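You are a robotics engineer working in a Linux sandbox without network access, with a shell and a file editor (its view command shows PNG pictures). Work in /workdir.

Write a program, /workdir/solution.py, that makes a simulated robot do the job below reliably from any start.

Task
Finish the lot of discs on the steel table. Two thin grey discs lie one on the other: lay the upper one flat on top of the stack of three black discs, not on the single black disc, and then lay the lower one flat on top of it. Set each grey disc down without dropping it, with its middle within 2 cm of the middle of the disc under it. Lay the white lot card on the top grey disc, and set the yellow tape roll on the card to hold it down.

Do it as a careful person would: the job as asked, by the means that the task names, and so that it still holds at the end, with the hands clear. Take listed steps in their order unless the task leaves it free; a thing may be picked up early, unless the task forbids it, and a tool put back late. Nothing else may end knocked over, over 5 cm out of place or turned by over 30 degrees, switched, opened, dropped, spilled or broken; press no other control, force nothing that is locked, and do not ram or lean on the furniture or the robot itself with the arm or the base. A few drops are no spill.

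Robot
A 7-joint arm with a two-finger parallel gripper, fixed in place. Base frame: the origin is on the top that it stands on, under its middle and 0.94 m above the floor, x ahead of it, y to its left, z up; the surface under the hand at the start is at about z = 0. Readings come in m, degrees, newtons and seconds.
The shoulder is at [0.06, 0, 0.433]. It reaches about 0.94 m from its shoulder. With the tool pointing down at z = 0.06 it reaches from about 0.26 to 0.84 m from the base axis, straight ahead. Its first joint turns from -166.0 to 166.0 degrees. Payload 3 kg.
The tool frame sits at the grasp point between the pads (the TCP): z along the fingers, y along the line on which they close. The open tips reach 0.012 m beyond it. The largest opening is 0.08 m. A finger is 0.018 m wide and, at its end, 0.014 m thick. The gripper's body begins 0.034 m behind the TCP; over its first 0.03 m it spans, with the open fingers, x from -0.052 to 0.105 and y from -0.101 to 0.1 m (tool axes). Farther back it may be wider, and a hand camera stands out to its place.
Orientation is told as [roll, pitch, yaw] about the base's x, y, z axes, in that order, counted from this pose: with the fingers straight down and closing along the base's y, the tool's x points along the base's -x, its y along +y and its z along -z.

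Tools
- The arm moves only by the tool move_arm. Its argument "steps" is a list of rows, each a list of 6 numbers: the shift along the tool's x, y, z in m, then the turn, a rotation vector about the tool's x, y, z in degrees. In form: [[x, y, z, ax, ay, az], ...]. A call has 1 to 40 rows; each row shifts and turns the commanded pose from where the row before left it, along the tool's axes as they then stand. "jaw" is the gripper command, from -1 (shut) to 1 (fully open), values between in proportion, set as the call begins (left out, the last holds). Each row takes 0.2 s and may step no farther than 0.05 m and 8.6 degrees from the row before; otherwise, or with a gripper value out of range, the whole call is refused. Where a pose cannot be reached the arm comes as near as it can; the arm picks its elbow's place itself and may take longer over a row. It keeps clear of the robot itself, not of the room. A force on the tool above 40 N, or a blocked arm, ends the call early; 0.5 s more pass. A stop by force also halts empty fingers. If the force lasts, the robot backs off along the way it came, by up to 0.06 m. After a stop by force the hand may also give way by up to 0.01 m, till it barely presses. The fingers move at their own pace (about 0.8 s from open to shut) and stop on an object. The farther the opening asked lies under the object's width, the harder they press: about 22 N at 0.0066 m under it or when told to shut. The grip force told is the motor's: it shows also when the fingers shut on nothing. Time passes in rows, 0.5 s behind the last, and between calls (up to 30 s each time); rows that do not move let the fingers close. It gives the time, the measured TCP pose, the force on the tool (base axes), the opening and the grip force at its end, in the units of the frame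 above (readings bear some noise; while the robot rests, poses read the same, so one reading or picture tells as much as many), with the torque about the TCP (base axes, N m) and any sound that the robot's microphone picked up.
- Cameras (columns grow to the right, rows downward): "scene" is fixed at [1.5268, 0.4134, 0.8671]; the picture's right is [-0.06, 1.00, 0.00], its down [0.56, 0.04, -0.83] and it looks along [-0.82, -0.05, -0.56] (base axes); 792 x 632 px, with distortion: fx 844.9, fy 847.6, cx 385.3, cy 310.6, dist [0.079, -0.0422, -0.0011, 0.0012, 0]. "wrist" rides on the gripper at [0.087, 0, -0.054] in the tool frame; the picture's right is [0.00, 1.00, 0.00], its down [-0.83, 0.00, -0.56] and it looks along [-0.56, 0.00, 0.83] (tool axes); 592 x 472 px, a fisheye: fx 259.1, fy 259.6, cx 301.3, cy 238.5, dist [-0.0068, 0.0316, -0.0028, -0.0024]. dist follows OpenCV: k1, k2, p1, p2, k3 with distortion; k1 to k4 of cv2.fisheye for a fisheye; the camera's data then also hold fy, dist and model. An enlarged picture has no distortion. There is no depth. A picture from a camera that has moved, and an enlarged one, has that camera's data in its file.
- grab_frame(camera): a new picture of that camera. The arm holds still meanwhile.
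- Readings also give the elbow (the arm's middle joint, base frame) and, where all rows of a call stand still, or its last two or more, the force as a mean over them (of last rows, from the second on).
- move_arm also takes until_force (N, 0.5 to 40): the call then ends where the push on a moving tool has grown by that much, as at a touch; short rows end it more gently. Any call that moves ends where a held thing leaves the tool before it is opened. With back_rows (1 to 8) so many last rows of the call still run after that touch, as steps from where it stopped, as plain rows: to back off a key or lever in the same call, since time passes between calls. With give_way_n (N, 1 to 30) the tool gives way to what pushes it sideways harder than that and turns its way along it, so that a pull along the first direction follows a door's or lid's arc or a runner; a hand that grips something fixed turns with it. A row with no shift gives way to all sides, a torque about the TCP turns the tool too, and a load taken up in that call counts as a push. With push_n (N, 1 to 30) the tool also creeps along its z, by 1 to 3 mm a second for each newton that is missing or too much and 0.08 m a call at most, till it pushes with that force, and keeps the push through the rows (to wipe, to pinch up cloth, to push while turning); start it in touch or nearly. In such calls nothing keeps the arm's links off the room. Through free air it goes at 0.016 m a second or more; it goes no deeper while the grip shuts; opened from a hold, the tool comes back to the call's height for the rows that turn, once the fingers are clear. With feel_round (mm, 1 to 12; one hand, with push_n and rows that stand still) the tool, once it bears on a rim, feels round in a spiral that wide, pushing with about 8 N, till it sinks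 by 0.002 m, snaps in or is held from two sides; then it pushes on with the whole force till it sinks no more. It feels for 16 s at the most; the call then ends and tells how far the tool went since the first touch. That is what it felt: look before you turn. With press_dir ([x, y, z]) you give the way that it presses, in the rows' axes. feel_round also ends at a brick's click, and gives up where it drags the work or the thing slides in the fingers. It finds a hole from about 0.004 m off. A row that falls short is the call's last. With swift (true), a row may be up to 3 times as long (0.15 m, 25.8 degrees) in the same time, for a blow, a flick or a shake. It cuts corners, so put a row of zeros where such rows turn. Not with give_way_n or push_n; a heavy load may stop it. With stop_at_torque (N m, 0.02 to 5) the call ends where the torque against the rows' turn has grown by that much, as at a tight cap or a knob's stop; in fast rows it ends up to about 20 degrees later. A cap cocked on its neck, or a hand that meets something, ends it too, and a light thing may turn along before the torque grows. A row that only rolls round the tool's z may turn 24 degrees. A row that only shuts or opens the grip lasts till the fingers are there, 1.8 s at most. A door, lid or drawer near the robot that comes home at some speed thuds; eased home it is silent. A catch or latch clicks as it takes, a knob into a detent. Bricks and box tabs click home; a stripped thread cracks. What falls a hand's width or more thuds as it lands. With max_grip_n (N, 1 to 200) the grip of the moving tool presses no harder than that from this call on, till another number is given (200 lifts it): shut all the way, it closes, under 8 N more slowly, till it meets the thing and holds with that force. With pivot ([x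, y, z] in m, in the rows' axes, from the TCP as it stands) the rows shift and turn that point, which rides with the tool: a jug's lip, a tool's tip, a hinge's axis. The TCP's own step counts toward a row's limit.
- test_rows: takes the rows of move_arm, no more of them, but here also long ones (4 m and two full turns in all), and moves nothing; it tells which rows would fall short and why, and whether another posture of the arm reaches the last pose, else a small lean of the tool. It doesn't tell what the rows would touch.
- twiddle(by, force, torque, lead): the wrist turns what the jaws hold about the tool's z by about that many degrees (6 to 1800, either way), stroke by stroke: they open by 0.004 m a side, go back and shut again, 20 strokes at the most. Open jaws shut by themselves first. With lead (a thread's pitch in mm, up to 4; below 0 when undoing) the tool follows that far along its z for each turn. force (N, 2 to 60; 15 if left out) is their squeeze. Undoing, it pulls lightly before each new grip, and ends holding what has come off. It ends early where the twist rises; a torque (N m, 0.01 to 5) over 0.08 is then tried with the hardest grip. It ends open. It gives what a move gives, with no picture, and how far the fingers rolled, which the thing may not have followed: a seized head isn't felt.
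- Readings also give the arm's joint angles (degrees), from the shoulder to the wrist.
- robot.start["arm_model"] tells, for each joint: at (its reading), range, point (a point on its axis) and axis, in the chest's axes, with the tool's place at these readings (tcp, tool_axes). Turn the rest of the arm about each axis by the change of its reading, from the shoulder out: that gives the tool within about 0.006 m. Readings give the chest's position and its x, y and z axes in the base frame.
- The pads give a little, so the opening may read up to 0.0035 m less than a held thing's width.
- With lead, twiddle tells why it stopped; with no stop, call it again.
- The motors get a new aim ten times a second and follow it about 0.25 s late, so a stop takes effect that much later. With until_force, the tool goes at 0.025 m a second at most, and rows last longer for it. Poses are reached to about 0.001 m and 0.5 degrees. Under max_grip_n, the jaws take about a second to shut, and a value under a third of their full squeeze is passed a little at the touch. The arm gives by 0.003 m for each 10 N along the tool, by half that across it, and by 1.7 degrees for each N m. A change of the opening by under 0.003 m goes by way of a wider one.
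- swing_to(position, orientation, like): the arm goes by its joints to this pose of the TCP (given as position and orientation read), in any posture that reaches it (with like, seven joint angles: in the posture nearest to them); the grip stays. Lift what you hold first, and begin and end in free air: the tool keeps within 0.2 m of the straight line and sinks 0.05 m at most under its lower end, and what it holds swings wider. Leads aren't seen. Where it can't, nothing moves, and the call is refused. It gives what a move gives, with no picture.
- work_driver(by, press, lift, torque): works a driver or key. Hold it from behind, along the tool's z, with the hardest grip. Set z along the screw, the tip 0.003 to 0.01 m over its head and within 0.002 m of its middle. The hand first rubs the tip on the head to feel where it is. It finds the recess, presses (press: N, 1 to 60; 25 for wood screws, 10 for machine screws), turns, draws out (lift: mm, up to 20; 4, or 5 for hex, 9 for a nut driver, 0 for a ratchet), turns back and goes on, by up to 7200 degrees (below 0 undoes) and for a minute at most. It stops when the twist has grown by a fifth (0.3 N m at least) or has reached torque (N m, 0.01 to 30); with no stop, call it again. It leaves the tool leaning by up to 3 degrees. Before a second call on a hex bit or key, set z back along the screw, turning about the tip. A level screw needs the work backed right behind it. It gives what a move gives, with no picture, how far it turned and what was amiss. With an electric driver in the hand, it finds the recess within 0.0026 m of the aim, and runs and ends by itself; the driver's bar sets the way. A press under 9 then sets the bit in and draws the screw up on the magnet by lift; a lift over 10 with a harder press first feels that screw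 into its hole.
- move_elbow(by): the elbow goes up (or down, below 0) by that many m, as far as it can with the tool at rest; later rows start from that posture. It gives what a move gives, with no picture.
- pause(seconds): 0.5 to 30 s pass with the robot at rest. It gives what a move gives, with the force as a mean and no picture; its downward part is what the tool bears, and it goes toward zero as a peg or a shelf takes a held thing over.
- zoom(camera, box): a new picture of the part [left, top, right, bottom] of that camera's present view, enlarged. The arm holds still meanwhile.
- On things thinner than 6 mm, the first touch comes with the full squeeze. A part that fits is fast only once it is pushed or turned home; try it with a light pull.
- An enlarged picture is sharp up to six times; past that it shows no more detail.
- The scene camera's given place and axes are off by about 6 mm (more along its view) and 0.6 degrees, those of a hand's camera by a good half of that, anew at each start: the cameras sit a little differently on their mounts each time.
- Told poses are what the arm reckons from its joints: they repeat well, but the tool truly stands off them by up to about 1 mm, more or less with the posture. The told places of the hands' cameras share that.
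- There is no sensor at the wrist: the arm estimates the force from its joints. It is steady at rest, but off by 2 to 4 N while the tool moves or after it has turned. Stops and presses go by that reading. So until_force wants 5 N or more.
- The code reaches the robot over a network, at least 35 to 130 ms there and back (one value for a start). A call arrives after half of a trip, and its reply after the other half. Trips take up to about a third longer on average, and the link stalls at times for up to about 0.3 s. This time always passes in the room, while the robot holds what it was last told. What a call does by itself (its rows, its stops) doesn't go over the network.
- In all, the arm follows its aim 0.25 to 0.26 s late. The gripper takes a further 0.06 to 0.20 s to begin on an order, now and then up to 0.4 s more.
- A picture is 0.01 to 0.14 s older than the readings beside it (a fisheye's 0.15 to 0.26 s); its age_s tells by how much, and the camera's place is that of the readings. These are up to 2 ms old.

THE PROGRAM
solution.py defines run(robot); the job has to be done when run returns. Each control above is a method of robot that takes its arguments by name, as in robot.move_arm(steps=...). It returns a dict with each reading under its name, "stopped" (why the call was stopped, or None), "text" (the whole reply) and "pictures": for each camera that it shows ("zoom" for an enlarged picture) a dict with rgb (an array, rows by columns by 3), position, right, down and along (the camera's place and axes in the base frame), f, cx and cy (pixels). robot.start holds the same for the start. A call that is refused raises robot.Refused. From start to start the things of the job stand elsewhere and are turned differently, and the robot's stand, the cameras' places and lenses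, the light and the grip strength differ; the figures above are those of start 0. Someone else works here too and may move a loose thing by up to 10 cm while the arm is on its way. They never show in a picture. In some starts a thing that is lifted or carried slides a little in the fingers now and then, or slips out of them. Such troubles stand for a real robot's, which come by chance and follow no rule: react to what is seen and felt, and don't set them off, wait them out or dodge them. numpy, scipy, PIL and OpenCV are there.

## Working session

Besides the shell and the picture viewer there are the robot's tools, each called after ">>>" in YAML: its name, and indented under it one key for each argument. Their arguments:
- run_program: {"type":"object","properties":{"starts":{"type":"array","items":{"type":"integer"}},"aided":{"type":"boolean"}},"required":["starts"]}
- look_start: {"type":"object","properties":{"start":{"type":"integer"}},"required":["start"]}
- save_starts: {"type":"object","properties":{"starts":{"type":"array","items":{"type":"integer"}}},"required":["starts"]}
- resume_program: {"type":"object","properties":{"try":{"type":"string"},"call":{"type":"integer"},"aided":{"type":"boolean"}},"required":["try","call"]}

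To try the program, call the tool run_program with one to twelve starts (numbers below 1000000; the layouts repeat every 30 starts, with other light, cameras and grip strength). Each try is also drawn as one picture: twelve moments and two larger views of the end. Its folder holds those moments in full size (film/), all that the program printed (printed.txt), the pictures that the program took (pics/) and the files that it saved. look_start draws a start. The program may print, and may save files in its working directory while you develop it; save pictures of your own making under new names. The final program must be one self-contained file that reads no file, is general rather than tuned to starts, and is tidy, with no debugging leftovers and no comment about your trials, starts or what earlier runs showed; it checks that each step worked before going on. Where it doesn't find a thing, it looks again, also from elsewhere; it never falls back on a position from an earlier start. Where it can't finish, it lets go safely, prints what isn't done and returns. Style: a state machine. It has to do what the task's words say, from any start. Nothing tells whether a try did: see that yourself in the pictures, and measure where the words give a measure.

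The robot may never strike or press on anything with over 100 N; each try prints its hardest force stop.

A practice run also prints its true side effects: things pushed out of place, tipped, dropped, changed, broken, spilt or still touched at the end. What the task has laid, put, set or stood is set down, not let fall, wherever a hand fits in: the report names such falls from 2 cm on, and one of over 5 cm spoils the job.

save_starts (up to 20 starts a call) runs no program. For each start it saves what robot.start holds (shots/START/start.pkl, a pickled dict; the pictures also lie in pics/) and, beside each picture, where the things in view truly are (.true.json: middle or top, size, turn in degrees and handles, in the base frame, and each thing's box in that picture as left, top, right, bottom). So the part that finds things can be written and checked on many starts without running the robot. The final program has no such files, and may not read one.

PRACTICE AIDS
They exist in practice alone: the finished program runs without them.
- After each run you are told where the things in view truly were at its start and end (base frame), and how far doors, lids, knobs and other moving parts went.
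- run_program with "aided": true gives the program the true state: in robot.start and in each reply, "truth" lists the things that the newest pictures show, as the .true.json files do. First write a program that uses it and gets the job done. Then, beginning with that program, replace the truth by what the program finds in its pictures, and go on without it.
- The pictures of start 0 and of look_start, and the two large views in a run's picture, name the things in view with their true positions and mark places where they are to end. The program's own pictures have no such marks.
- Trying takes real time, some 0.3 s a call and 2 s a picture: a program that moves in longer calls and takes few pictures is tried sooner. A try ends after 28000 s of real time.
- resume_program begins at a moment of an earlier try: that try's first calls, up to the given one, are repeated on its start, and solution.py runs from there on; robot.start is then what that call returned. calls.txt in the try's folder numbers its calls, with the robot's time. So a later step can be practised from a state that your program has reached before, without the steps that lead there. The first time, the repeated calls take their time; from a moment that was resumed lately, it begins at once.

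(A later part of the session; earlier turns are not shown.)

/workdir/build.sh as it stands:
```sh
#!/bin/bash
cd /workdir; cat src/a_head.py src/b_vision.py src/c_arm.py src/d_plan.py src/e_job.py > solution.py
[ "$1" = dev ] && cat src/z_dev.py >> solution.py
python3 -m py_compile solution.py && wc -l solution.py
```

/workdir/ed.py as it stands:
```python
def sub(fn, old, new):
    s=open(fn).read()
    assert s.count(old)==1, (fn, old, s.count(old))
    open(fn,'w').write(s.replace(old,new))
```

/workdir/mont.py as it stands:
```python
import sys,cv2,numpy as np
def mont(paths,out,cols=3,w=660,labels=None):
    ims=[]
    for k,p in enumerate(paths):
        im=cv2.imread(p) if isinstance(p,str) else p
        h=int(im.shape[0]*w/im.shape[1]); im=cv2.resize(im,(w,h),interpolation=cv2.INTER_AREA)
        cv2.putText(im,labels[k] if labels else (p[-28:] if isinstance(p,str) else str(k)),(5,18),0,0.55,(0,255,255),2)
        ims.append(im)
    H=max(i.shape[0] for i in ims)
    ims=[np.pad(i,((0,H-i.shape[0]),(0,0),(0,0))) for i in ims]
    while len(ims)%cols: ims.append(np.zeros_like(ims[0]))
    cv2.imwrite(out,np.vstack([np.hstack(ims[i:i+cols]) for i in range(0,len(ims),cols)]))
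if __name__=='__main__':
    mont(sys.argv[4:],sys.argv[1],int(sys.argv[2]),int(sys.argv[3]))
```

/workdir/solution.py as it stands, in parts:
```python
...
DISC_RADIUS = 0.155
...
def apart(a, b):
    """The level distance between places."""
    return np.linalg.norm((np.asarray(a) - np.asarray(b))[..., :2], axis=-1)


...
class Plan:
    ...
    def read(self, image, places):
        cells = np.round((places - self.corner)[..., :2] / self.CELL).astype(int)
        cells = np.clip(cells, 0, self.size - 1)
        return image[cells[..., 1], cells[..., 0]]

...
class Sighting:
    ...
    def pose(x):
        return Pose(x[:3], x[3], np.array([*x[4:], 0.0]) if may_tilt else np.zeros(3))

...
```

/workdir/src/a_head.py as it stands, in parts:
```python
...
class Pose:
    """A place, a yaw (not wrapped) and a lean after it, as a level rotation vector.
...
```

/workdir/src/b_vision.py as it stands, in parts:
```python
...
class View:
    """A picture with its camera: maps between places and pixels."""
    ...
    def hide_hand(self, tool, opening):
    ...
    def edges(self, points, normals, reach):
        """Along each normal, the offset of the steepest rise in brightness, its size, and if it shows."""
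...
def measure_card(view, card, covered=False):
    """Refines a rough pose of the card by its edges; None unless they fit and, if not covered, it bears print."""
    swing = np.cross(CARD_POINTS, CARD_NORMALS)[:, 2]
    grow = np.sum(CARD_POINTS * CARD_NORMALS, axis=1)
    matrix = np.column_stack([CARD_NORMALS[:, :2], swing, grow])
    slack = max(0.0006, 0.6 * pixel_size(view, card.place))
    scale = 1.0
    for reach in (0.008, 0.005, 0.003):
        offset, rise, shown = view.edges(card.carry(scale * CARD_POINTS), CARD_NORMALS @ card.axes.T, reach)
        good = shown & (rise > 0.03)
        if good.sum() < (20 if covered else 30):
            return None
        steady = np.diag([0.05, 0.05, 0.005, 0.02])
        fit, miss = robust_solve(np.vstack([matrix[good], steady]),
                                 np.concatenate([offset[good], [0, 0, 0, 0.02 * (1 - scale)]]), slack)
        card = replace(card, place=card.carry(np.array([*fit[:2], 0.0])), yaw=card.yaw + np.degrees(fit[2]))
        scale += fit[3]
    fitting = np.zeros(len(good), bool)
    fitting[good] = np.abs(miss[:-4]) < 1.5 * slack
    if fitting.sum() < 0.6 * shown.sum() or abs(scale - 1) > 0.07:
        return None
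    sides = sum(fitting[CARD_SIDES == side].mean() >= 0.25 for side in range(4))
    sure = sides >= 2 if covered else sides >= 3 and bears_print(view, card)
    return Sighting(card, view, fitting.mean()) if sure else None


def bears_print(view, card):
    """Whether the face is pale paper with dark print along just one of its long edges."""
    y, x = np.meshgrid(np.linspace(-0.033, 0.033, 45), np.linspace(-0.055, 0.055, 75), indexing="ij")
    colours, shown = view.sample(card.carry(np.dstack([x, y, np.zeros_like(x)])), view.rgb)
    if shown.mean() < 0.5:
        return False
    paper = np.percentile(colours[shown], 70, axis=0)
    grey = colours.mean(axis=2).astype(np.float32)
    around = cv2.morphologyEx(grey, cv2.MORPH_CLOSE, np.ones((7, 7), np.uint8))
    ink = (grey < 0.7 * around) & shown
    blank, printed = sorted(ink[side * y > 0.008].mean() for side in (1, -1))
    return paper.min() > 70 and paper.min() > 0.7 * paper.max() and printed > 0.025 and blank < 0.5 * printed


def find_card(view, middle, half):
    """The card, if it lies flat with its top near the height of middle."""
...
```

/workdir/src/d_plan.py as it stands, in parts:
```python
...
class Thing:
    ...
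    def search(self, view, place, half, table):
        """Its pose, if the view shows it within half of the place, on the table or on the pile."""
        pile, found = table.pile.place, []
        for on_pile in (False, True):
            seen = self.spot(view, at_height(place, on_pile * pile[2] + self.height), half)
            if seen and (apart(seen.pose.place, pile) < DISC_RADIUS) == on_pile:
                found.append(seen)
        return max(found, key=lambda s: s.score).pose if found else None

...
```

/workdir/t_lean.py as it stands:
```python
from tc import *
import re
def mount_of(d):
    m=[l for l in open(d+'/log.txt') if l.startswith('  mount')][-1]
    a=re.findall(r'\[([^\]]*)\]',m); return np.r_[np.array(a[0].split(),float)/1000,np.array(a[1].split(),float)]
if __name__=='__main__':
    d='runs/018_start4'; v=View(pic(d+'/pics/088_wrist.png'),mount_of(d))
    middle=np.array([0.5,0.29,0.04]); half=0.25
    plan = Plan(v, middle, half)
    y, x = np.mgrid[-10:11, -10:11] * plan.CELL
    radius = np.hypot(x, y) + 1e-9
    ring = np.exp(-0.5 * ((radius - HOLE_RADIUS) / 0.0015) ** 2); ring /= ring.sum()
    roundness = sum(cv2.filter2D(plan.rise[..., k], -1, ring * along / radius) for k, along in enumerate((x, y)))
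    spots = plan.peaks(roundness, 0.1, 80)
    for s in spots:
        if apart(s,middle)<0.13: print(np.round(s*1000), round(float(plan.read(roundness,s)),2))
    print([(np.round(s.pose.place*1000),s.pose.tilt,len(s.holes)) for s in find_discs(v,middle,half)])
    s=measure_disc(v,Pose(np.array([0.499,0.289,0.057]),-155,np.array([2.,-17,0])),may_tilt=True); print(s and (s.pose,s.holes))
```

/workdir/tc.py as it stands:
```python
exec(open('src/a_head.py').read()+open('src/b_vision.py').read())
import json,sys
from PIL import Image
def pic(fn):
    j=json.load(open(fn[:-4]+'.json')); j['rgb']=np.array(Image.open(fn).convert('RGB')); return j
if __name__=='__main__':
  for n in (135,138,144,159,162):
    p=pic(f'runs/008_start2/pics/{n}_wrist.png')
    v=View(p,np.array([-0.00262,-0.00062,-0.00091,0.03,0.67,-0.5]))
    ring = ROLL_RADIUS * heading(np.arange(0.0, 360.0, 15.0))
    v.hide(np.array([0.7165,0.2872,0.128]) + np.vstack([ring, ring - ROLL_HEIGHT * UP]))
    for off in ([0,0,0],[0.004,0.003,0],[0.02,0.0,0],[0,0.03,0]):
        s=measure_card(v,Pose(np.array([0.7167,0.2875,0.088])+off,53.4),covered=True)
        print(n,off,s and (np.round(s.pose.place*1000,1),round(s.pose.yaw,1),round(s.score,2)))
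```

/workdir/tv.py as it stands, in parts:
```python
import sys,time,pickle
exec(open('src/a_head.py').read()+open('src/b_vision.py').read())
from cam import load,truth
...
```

>>> run_program:
  starts: [6,7,2,9,4,11]
  aided: true

```text
start 6: the program ran to its end; ended at 338 s after 193 calls; force stops 0; side effects: none; picture: runs/019_start6/film.png
truly, at the start (base frame, m): thin grey disc middle [0.254, 0.283, 0.02], turned -135.0 degrees; black disc middle [0.711, 0.287, 0.05], turned -125.0 degrees; thin grey disc middle [0.29, 0.233, 0.007], turned -135.0 degrees; index card middle [0.465, 0.567, 0.001], turned -109.0 degrees; tape roll middle [0.487, 0.408, 0.02], turned -40.0 degrees; black disc middle [0.711, 0.284, 0.03], turned -125.0 degrees; black disc middle [0.708, 0.288, 0.01], turned -127.0 degrees; marker quill middle [0.491, -0.074, 0.223], slid to -0.0 (shut 0.0, open 0.055); air valve middle [0.714, 0.007, 0.023], turned -115.0 degrees
truly, at the end (base frame, m): thin grey disc middle [0.712, 0.286, 0.067], turned -157.0 degrees; black disc middle [0.711, 0.287, 0.05], turned -125.0 degrees; thin grey disc middle [0.714, 0.286, 0.08], turned -156.0 degrees; index card middle [0.712, 0.285, 0.087], turned -141.0 degrees; tape roll middle [0.714, 0.285, 0.108], turned -62.0 degrees; marker quill middle [0.491, -0.074, 0.223], slid to -0.0 (shut 0.0, open 0.055); black disc middle [0.711, 0.284, 0.03], turned -125.0 degrees; black disc middle [0.708, 0.288, 0.01], turned -127.0 degrees; marker head middle [0.402, -0.164, 0.304], turned to 0.0 degrees (shut -100.0, open 100.0); marker pilot tube middle [0.426, -0.14, 0.45]
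truly, parts that move: marker quill slides from 0 (shut) to 55 (open) mm: -0 at the start, -0 to -0 on the way, -0 at the end; marker head turns from -100 (shut) to 100 (open) degrees: 0 at the start, 0 to 0 on the way, 0 at the end
CARRY: the arm was stopped (INJECTED slip)
TAKE: the lot card is no longer where it was seen
CARRY: the arm was stopped (INJECTED slip)
CARRY: the arm was stopped (INJECTED slip)
The lot is finished.

start 7: the program ran to its end; ended at 375 s after 204 calls; force stops 0; side effects: none; picture: runs/019_start7/film.png
truly, at the start (base frame, m): thin grey disc middle [0.29, 0.318, 0.02], turned -135.0 degrees; black disc middle [0.746, 0.322, 0.05], turned -125.0 degrees; thin grey disc middle [0.325, 0.269, 0.007], turned -135.0 degrees; index card middle [0.544, 0.579, 0.001], turned -2.0 degrees; tape roll middle [0.503, 0.424, 0.02], turned -139.0 degrees; marker quill middle [0.527, -0.039, 0.223], slid to -0.0 (shut 0.0, open 0.055); marker head middle [0.437, -0.129, 0.304], turned to 0.0 degrees (shut -100.0, open 100.0)
truly, at the end (base frame, m): thin grey disc middle [0.747, 0.322, 0.067], turned 175.0 degrees; black disc middle [0.746, 0.322, 0.05], turned -125.0 degrees; thin grey disc middle [0.748, 0.321, 0.08], turned 176.0 degrees; index card middle [0.751, 0.321, 0.087], turned -35.0 degrees; tape roll middle [0.75, 0.323, 0.108], turned -160.0 degrees; marker quill middle [0.527, -0.039, 0.223], slid to -0.0 (shut 0.0, open 0.055); black disc middle [0.746, 0.319, 0.03], turned -125.0 degrees; black disc middle [0.744, 0.324, 0.01], turned -127.0 degrees; marker head middle [0.437, -0.129, 0.304], turned to 0.0 degrees (shut -100.0, open 100.0)
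truly, parts that move: marker quill slides from 0 (shut) to 55 (open) mm: -0 at the start, -0 to -0 on the way, -0 at the end; marker head turns from -100 (shut) to 100 (open) degrees: 0 at the start, 0 to 0 on the way, 0 at the end
CARRY: the arm was stopped (INJECTED slip)
TAKE: the fingers did not get hold of the lot card
CARRY: the arm was stopped (INJECTED slip)
CARRY: the arm was stopped (INJECTED slip)
The lot is finished.

start 2: the program ran to its end; ended at 322 s after 191 calls; force stops 0; side effects: none; picture: runs/019_start2/film.png
truly, at the start (base frame, m): thin grey disc middle [0.254, 0.283, 0.02], turned -135.0 degrees; black disc middle [0.711, 0.287, 0.05], turned -125.0 degrees; thin grey disc middle [0.29, 0.233, 0.007], turned -135.0 degrees; index card middle [0.528, 0.516, 0.001], turned -100.0 degrees; tape roll middle [0.366, 0.502, 0.02], turned -36.0 degrees
truly, at the end (base frame, m): thin grey disc middle [0.712, 0.287, 0.067], turned -156.0 degrees; black disc middle [0.711, 0.287, 0.05], turned -125.0 degrees; thin grey disc middle [0.714, 0.287, 0.08], turned -156.0 degrees; index card middle [0.714, 0.288, 0.087], turned -126.0 degrees; tape roll middle [0.715, 0.287, 0.108], turned -76.0 degrees; marker quill middle [0.491, -0.074, 0.223], slid to -0.0 (shut 0.0, open 0.055); black disc middle [0.711, 0.284, 0.03], turned -125.0 degrees; black disc middle [0.708, 0.288, 0.01], turned -127.0 degrees
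truly, parts that move: marker quill slides from 0 (shut) to 55 (open) mm: -0 at the start, -0 to -0 on the way, -0 at the end; marker head turns from -100 (shut) to 100 (open) degrees: 0 at the start, 0 to 0 on the way, 0 at the end
CARRY: the arm was stopped (INJECTED slip)
TAKE: the lot card is no longer where it was seen
CARRY: the arm was stopped (INJECTED slip)
CARRY: the arm was stopped (INJECTED slip)
The lot is finished.

start 9: the program ran to its end; ended at 316 s after 179 calls; force stops 0; side effects: none; picture: runs/019_start9/film.png
truly, at the start (base frame, m): thin grey disc middle [0.254, 0.283, 0.02], turned -135.0 degrees; black disc middle [0.711, 0.287, 0.05], turned -125.0 degrees; thin grey disc middle [0.29, 0.233, 0.007], turned -135.0 degrees; index card middle [0.403, 0.477, 0.001], turned -26.0 degrees; tape roll middle [0.481, 0.34, 0.02], turned -135.0 degrees
truly, at the end (base frame, m): thin grey disc middle [0.712, 0.286, 0.067], turned -156.0 degrees; black disc middle [0.711, 0.287, 0.05], turned -125.0 degrees; thin grey disc middle [0.713, 0.286, 0.08], turned -141.0 degrees; index card middle [0.713, 0.286, 0.087], turned -51.0 degrees; tape roll middle [0.713, 0.286, 0.108], turned -145.0 degrees; marker quill middle [0.491, -0.074, 0.223], slid to -0.0 (shut 0.0, open 0.055); black disc middle [0.711, 0.284, 0.03], turned -125.0 degrees; black disc middle [0.708, 0.288, 0.01], turned -127.0 degrees; marker head middle [0.402, -0.164, 0.304], turned to 0.0 degrees (shut -100.0, open 100.0)
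truly, parts that move: marker quill slides from 0 (shut) to 55 (open) mm: -0 at the start, -0 to -0 on the way, -0 at the end; marker head turns from -100 (shut) to 100 (open) degrees: 0 at the start, 0 to 0 on the way, 0 at the end
CARRY: the arm was stopped (INJECTED slip)
CARRY: the arm was stopped (INJECTED slip)
CARRY: the arm was stopped (INJECTED slip)
The lot is finished.

start 4: the program ran to its end; ended at 514 s after 289 calls; force stops 0; side effects: card was dropped, not set down; index card was let fall 10 cm into its place; picture: runs/019_start4/film.png
truly, at the start (base frame, m): thin grey disc middle [0.29, 0.318, 0.02], turned -135.0 degrees; black disc middle [0.746, 0.322, 0.05], turned -125.0 degrees; thin grey disc middle [0.325, 0.269, 0.007], turned -135.0 degrees; index card middle [0.527, 0.558, 0.001], turned 40.0 degrees; tape roll middle [0.491, 0.426, 0.02], turned -84.0 degrees
truly, at the end (base frame, m): thin grey disc middle [0.747, 0.322, 0.067], turned 175.0 degrees; black disc middle [0.746, 0.322, 0.05], turned -125.0 degrees; thin grey disc middle [0.748, 0.322, 0.08], turned 176.0 degrees; index card middle [0.624, 0.481, 0.001], turned 38.0 degrees; tape roll middle [0.368, 0.308, 0.02], turned -84.0 degrees; black disc middle [0.746, 0.319, 0.03], turned -125.0 degrees; black disc middle [0.744, 0.324, 0.01], turned -127.0 degrees
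truly, parts that move: marker quill slides from 0 (shut) to 55 (open) mm: -0 at the start, -0 to -0 on the way, -0 at the end; marker head turns from -100 (shut) to 100 (open) degrees: 0 at the start, 0 to 0 on the way, 0 at the end
CARRY: the arm was stopped (INJECTED slip)
CARRY: the arm was stopped (INJECTED slip)
CARRY: the arm was stopped (INJECTED slip)
DRAG: the lot card is no longer where it was seen
DRAG: the lot card is no longer where it was seen
DRAG: the lot card is no longer where it was seen
DRAG: the lot card is no longer where it was seen
DRAG: the lot card is no longer where it was seen
DRAG: the lot card is no longer where it was seen
DRAG: the lot card is no longer where it was seen
DRAG: the lot card is no longer where it was seen
FIND: too many tries with the lot card
Not laid on the stack: the lot card, the tape roll

start 11: the program ran to its end; ended at 359 s after 196 calls; force stops 0; side effects: none; picture: runs/019_start11/film.png
truly, at the start (base frame, m): thin grey disc middle [0.29, 0.318, 0.02], turned -135.0 degrees; black disc middle [0.746, 0.322, 0.05], turned -125.0 degrees; thin grey disc middle [0.325, 0.269, 0.007], turned -135.0 degrees; index card middle [0.597, 0.623, 0.001], turned 9.0 degrees; tape roll middle [0.576, 0.165, 0.02], turned 129.0 degrees; marker quill middle [0.527, -0.039, 0.223], slid to -0.0 (shut 0.0, open 0.055); air valve middle [0.75, 0.043, 0.023], turned -115.0 degrees; marker head middle [0.437, -0.129, 0.304], turned to 0.0 degrees (shut -100.0, open 100.0); marker pilot tube middle [0.461, -0.104, 0.45]; black disc middle [0.746, 0.319, 0.03], turned -125.0 degrees; black disc middle [0.744, 0.324, 0.01], turned -127.0 degrees; air hose middle [0.741, -0.273, 0.007]; black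 disc middle [1.004, 0.071, 0.01], turned -105.0 degrees; solenoid valve middle [0.67, -0.306, 0.025], turned -125.0 degrees
truly, at the end (base frame, m): thin grey disc middle [0.747, 0.323, 0.067], turned 175.0 degrees; black disc middle [0.746, 0.322, 0.05], turned -125.0 degrees; thin grey disc middle [0.748, 0.324, 0.08], turned 175.0 degrees; index card middle [0.746, 0.325, 0.087], turned -20.0 degrees; tape roll middle [0.746, 0.324, 0.108], turned 139.0 degrees; marker quill middle [0.527, -0.039, 0.223], slid to -0.0 (shut 0.0, open 0.055); black disc middle [0.746, 0.319, 0.03], turned -125.0 degrees; black disc middle [0.744, 0.324, 0.01], turned -127.0 degrees; marker head middle [0.437, -0.129, 0.304], turned to 0.0 degrees (shut -100.0, open 100.0)
truly, parts that move: marker quill slides from 0 (shut) to 55 (open) mm: -0 at the start, -0 to -0 on the way, -0 at the end; marker head turns from -100 (shut) to 100 (open) degrees: 0 at the start, 0 to 0 on the way, 0 at the end
CARRY: the arm was stopped (INJECTED slip)
CARRY: the arm was stopped (INJECTED slip)
CARRY: the arm was stopped (INJECTED slip)
The lot is finished.
```

```bash
cd /workdir; grep -n -m1 -B14 -A16 "no longer where" runs/019_start4/log.txt | cut -c1-260; ls runs/019_start4/pics | tail -8; python3 mont.py v/m1.png 2 592 $(ls runs/019_start4/pics/*wrist.png | tail -2); grep -n -B14 -A6 "did not get hold" runs/019_start7/log.txt | cut -c1-300
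```

```text
218-   162 swing_to n0 {} t 308.4 [0.583, 0.4118, 0.1999] [0.2, 0.4, 59.4] F [-0.7, 0.3, -1.2] op 0.08 g 0.1 q3 6.8 q4 99.7  
219-   164 pic wrist [('thin g', [0.747, 0.322, 0.067], 175.0, 0), ('black ', [0.746, 0.322, 0.05], -125.0, 0), ('thin g', [0.748, 0.322, 0.08], 176.0, 0), ('index ', [0.624, 0.481, 0.001], 38.0, 180), ('tape r', [0.368, 0.308, 0.02], -84.0, 0)]
220-   165 swing_to n0 {} t 313.5 [0.3804, 0.3087, 0.2002] [-0.3, 0.0, -177.9] F [0.8, -0.7, -1.3] op 0.08 g 0.1 q3 -0.2 q4 148.1  
221-   166 pic scene [('thin g', [0.747, 0.322, 0.067], 175.0, 0), ('black ', [0.746, 0.322, 0.05], -125.0, 0), ('thin g', [0.748, 0.322, 0.08], 176.0, 0), ('index ', [0.624, 0.481, 0.001], 38.0, 180), ('tape r', [0.368, 0.308, 0.02], -84.0, 0)]
222-   167 swing_to n0 {} t 318.9 [0.6942, 0.3198, 0.1996] [0.0, 0.3, 2.2] F [0.9, 2.2, -0.6] op 0.08 g 0.1 q3 -3.1 q4 86.8  
223-   169 pic wrist [('thin g', [0.747, 0.322, 0.067], 175.0, 0), ('black ', [0.746, 0.322, 0.05], -125.0, 0), ('thin g', [0.748, 0.322, 0.08], 176.0, 0), ('index ', [0.624, 0.481, 0.001], 38.0, 180), ('tape r', [0.368, 0.308, 0.02], -84.0, 0)]
224-  -> PLAN thing [622.8, 480.9, 2.0] y37.5 t0.0 grip None cpu 1.3
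225-PLAN the lot card [622.8, 480.9, 2.0] y37.5 t0.0
226-  -> DRAG thing [622.8, 480.9, 2.0] y37.5 t0.0 grip [583.2, 483.2, 14.0] y-49.5 t0.0 cpu 0.2
227-DRAG the lot card [622.8, 480.9, 2.0] y37.5 t0.0
228-   170 swing_to n0 {} t 322.8 [0.5699, 0.4459, 0.2] [0.0, -0.1, -49.4] F [2.8, 0.5, -1.7] op 0.08 g 0.1 q3 -6.4 q4 96.9  
229-   171 move_arm n1 {'jaw': -1.0} t 324.2 [0.5704, 0.4455, 0.1998] [0.0, -0.1, -49.5] F [3.3, 1.2, -2.0] op 0.0 g 26.2 q3 -6.4 q4 96.8  
230-   172 move_arm n9 {} t 326.6 [0.5837, 0.4837, 0.0639] [0.0, -0.1, -49.6] F [2.8, 2.7, -1.3] op 0.0 g 26.3 q3 -4.9 q4 79.3  
231-   174 pic wrist [('thin g', [0.747, 0.322, 0.067], 175.0, 0), ('black ', [0.746, 0.322, 0.05], -125.0, 0), ('thin g', [0.748, 0.322, 0.08], 176.0, 0), ('index ', [0.624, 0.481, 0.001], 38.0, 180), ('tape r', [0.368, 0.308, 0.02], -84.0, 0)]
232:  !! Setback the lot card is no longer where it was seen
233-RECOVER the lot card [622.8, 480.9, 2.0] y37.5 t0.0
234-   175 move_arm n1 {'jaw': -1.0} t 328.7 [0.5834, 0.4837, 0.064] [0.0, -0.1, -49.5] F [2.6, 1.9, -2.4] op 0.0 g 26.1 q3 -4.9 q4 79.4  
235-   176 move_arm n5 {} t 330.3 [0.5828, 0.4835, 0.0889] [0.0, -0.1, -49.5] F [2.6, 1.5, -3.2] op 0.0 g 26.3 q3 -5.1 q4 81.6  
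236-   177 move_arm n4 {} t 331.9 [0.583, 0.4834, 0.2] [0.0, -0.1, -49.5] F [2.3, 1.2, -2.8] op 0.0 g 26.4 q3 -6.1 q4 86.4  
237-  -> FIND thing [622.8, 480.9, 2.0] y37.5 t0.0 grip None cpu 0.0
238-FIND the lot card [622.8, 480.9, 2.0] y37.5 t0.0
239-   178 swing_to n0 {} t 335.2 [0.5829, 0.4118, 0.2002] [0.0, -0.1, 59.5] F [1.2, 1.9, -2.6] op 0.0 g 26.8 q3 7.4 q4 100.2  
240-   180 pic wrist [('thin g', [0.747, 0.322, 0.067], 175.0, 0), ('black ', [0.746, 0.322, 0.05], -125.0, 0), ('thin g', [0.748, 0.322, 0.08], 176.0, 0), ('index ', [0.624, 0.481, 0.001], 38.0, 180), ('tape r', [0.368, 0.308, 0.02], -84.0, 0)]
241-   181 swing_to n0 {} t 340.3 [0.3804, 0.3085, 0.2005] [-0.3, 0.1, -178.0] F [0.4, -0.3, -0.7] op 0.0 g 26.6 q3 0.6 q4 148.1  
242-   182 pic scene [('thin g', [0.747, 0.322, 0.067], 175.0, 0), ('black ', [0.746, 0.322, 0.05], -125.0, 0), ('thin g', [0.748, 0.322, 0.08], 176.0, 0), ('index ', [0.624, 0.481, 0.001], 38.0, 180), ('tape r', [0.368, 0.308, 0.02], -84.0, 0)]
243-   183 swing_to n0 {} t 345.7 [0.6942, 0.3204, 0.1996] [0.0, 0.2, 2.0] F [1.1, 0.1, -1.4] op 0.0 g 26.5 q3 -2.4 q4 86.7  
244-   185 pic wrist [('thin g', [0.747, 0.322, 0.067], 175.0, 0), ('black ', [0.746, 0.322, 0.05], -125.0, 0), ('thin g', [0.748, 0.322, 0.08], 176.0, 0), ('index ', [0.624, 0.481, 0.001], 38.0, 180), ('tape r', [0.368, 0.308, 0.02], -84.0, 0)]
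245-  -> PLAN thing [623.0, 480.9, 2.0] y37.5 t0.0 grip None cpu 1.2
246-PLAN the lot card [623.0, 480.9, 2.0] y37.5 t0.0
247-  -> DRAG thing [623.0, 480.9, 2.0] y37.5 t0.0 grip [583.4, 483.3, 14.0] y-49.5 t0.0 cpu 0.2
248-DRAG the lot card [623.0, 480.9, 2.0] y37.5 t0.0
316_wrist.json
316_wrist.png
319_scene.json
319_scene.png
322_wrist.json
322_wrist.png
327_wrist.json
327_wrist.png
124-  -> PLAN thing [543.8, 579.3, 2.0] y-2.1 t0.0 grip None cpu 0.2
125-PLAN the lot card [543.8, 579.3, 2.0] y-2.1 t0.0
126-  -> TAKE thing [543.8, 579.3, 2.0] y-2.1 t0.0 grip [523.9, 580.1, 12.0] y177.9 t0.0 cpu 0.0
127-TAKE the lot card [543.8, 579.3, 2.0] y-2.1 t0.0
128-   97 swing_to n0 {} t 176.5 [0.5225, 0.5404, 0.1999] [0.1, -0.1, 177.8] F [0.9, 0.1, -0.4] op 0.0564 g 0.0 q3 2.4 q4 86.6  
129-   98 move_arm n1 {'jaw': 1.0} t 177.8 [0.5222, 0.5399, 0.2001] [0.1, -0.1, 177.9] F [0.4, 0.4, 0.5] op 0.08 g 0.1 q3 2.4 q4 86.8  
130-   99 move_arm n9 {} t 180.2 [0.5242, 0.5794, 0.0624] [0.1, -0.1, 177.9] F [-1.4, -1.5, 0.0] op 0.08 g 0.0 q3 2.2 q4 67.4  
131-   101 pic wrist [('thin g', [0.747, 0.322, 0.067], 175.0, 0), ('black ', [0.746, 0.322, 0.05], -125.0, 0), ('thin g', [0.748, 0.321, 0.08], 176.0, 0), ('index ', [0.544, 0.579, 0.001], -2.0, 0), ('tape r', [0.503, 0.424, 0.02], -139.0, 0)]
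132-   102 move_arm n1 {} t 182.1 [0.5234, 0.5792, 0.054] [0.1, 0.0, 177.9] F [0.9, -1.1, 0.9] op 0.08 g 0.0 q3 2.2 q4 66.7  
133-   103 move_arm n12 {'until_force': 6.0} t 185.0 [0.524, 0.579, 0.0174] [0.1, -0.1, 177.9] F [-1.1, 0.2, -0.5] op 0.08 g 0.1 q3 2.5 q4 61.4  
134-   104 move_arm n16 {'until_force': 6.0} t 187.8 [0.5237, 0.5792, 0.0136] [0.2, -0.1, 177.9] F [-1.7, -0.6, 0.6] op 0.08 g 0.2 q3 2.5 q4 60.7 stopped in row 11: touch; the commanded pose now lies on the row's line, as far along as the tool got 
135-   105 move_arm n10 {'until_force': 6.0} t 189.4 [0.5238, 0.5792, 0.0136] [0.2, -0.1, 177.9] F [-1.0, -0.2, 2.6] op 0.08 g 0.0 q3 2.5 q4 60.7 stopped in row 5: touch; the commanded pose now lies on the row's line, as far along as the tool got 
136-   106 move_arm n1 {'jaw': -1.0} t 195.0 [0.5234, 0.5789, 0.0138] [0.0, -0.1, 178.0] F [1.7, -1.0, 4.3] op 0.0 g 23.5 q3 2.8 q4 61.3  
137-   107 move_arm n1 {'jaw': -1.0} t 195.7 [0.5234, 0.579, 0.0138] [0.0, -0.1, 178.0] F [1.4, 0.1, 4.2] op 0.0 g 23.2 q3 2.8 q4 61.3  
138:  !! Setback the fingers did not get hold of the lot card
139-RECOVER the lot card [543.5, 578.5, 2.0] y-2.0 t0.0
140-   108 move_arm n1 {'jaw': 1.0} t 197.3 [0.5234, 0.5795, 0.0137] [0.1, -0.2, 178.0] F [1.1, 0.1, 2.4] op 0.0798 g 0.0 q3 2.8 q4 60.8  
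141-   109 move_arm n5 {} t 198.8 [0.523, 0.5792, 0.0388] [-0.1, -0.1, 178.0] F [1.1, -1.1, -0.5] op 0.08 g 0.1 q3 3.1 q4 65.0  
142-   110 move_arm n6 {} t 200.6 [0.5228, 0.5786, 0.1996] [0.0, -0.1, 178.1] F [1.9, -0.9, 1.0] op 0.08 g 0.1 q3 3.3 q4 76.4  
143-  -> FIND thing [543.5, 578.5, 2.0] y-2.0 t0.0 grip None cpu 0.0
144-FIND the lot card [543.5, 578.5, 2.0] y-2.0 t0.0
```

View /workdir/v/m1.png

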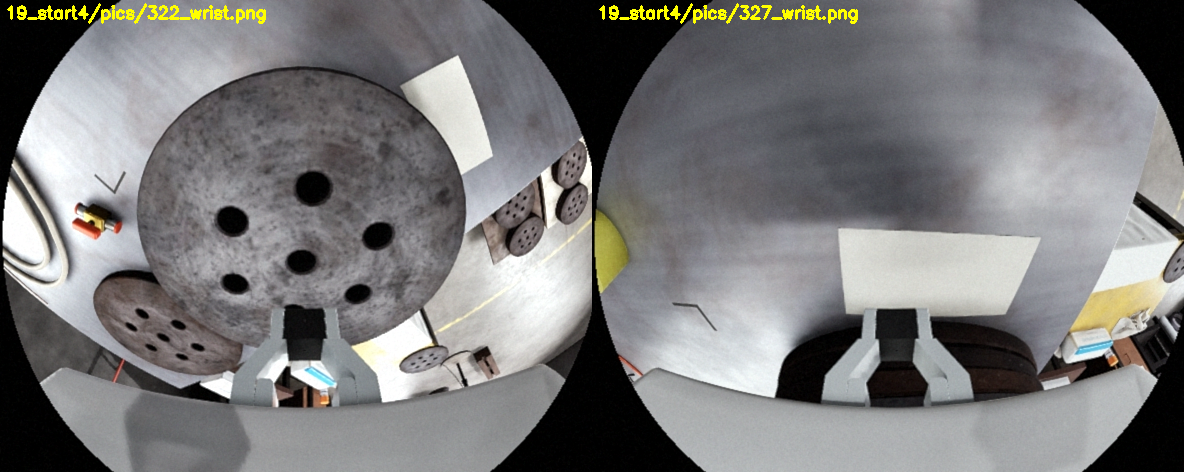

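```bash
cd /workdir; cat > /tmp/p4.py <<'EOF'
from ed import sub
V='src/b_vision.py'
sub(V,'''    """Refines a rough pose of the card by its edges; None unless they fit and, if not covered, it bears print."""''',
'''    """Refines a rough pose of the card by its edges; None unless they fit and, if not covered, its face does."""''')
sub(V,'''    sure = sides >= 2 if covered else sides >= 3 and bears_print(view, card)
''','''    whole = sides == 4 and fitting.sum() > 0.9 * shown.sum()
    sure = sides >= 2 if covered else sides >= 3 and is_card_face(view, card, may_be_blank=whole)
''')
sub(V,'''def bears_print(view, card):
    """Whether the face is pale paper with dark print along just one of its long edges."""''','''def is_card_face(view, card, may_be_blank):
    """Whether the face is pale paper with dark print along just one of its long edges; the back is blank."""''')
sub(V,'''    return paper.min() > 70 and paper.min() > 0.7 * paper.max() and printed > 0.025 and blank < 0.5 * printed
''','''    pale = paper.min() > 70 and paper.min() > 0.7 * paper.max()
    return pale and (blank < 0.5 * printed if printed > 0.025 else may_be_blank)
''')
EOF
PYTHONPATH=. python3 /tmp/p4.py; cat > t_c.py <<'EOF'
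from t_lean import *
import glob
d='runs/019_start4'
for fn,tool,op in (('327',Pose(np.array([0.5837, 0.4837, 0.0639]),-49.6),0.0),('316',Pose(np.array([0.5829, 0.4118, 0.2002]),59.5),0.0),('322',Pose(np.array([0.6942, 0.3204, 0.1996]),2),0.0)):
    v=View(pic(d+f'/pics/{fn}_wrist.png'),mount_of(d)); v.hide_hand(tool,op)
    s=find_card(v,np.array([0.62,0.48,0.002]),0.25); print(fn,s and (s.pose,s.score))
EOF
python3 t_c.py; python3 tv.py 2>&1 | grep -oE "^[0-9]+:|I[-0-9]+[^ ]*" | paste - - - | column -c 200
```

```text
327 (Pose(place=array([0.62266418, 0.48159971, 0.002     ]), yaw=np.float64(37.39489799543438), lean=array([0., 0., 0.])), np.float64(0.79))
316 None
322 (Pose(place=array([0.62290379, 0.48088026, 0.002     ]), yaw=np.float64(37.54073689262314), lean=array([0., 0., 0.])), np.float64(0.7))bash: column: command not found
```

```bash
cd /workdir; python3 tv.py 2>&1 | grep -oE "^[0-9]+:|I[-0-9]+[^ ]*" | paste - - - - - - - - - ; python3 mont.py v/m1.png 1 592 runs/019_start4/pics/316_wrist.png
```

```text
0:	I6(1.00)	I5(0.70)	1:	I1(1.00)	I--	2:	I20(1.00)	I4(0.94)
3:	I4(1.00)	I980(0.63)	4:	I18(1.00)	I8(1.00)	5:	I32(1.00)	I0(0.91)
6:	I2(1.00)	I0(1.00)	7:	I8(1.00)	I7(1.00)	8:	I4(1.00)	I7(0.99)
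9:	I6(1.00)	I657(0.79)	10:	I10(1.00)	I5(1.00)	11:	I21(0.99)	I--
12:	I9(1.00)	I--	13:	I13(1.00)	I--	14:	I19(0.74)	I3(1.00)
15:	I6(1.00)	I12(0.80)	16:	I4(0.99)	I--	17:	I2(1.00)	I1(0.98)
18:	I12(1.00)	I9(0.77)	19:	I13(1.00)	I--	20:	I12(1.00)	I--
21:	I23(1.00)	I7(1.00)	22:	I11(1.00)	I5(0.91)	23:	I19(1.00)	I--
24:	I4(1.00)	I7(0.93)	25:	I12(1.00)	I5(0.93)	26:	I9(1.00)	I--
27:	I13(1.00)	I17(0.99)	28:	I15(1.00)	I--	29:	I15(0.98)	I1027(0.78)
```

View /workdir/v/m1.png

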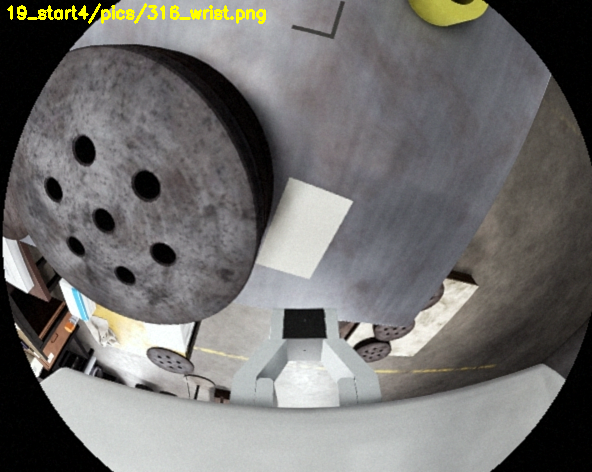

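```bash
cd /workdir; cat > /tmp/p5.py <<'EOF'
from ed import sub
P='src/d_plan.py'
sub(P,'''            if seen and (apart(seen.pose.place, pile) < DISC_RADIUS) == on_pile:
''','''            if (seen and apart(seen.pose.place, table.middle) < 0.55
                    and (apart(seen.pose.place, pile) < DISC_RADIUS) == on_pile):
''')
EOF
PYTHONPATH=. python3 /tmp/p5.py; ./build.sh; awk 'length>120{print FILENAME": "FNR": "length}' solution.py; python3 -m pyflakes solution.py 2>&1 | head; python3 - <<'EOF'
import re
s=open('/workdir/solution.py').read()
for n in set(re.findall(r'def (\w+)',s))|set(re.findall(r'^([A-Z_]+) =',s,re.M)):
    if len(re.findall(r'\b'+n+r'\b',s))<2: print('unused?',n)
print(re.findall(r'\n\n\n\n.*',s))
EOF
```

```text
1333 solution.py
python3.13: No module named pyflakes
unused? calibrate
unused? leave
unused? set_down
unused? survey
unused? give_up
unused? find
unused? inspect
unused? check
unused? recover
['\n\n\n\n# ------------------------------------------------------------------------------------- robot']
```

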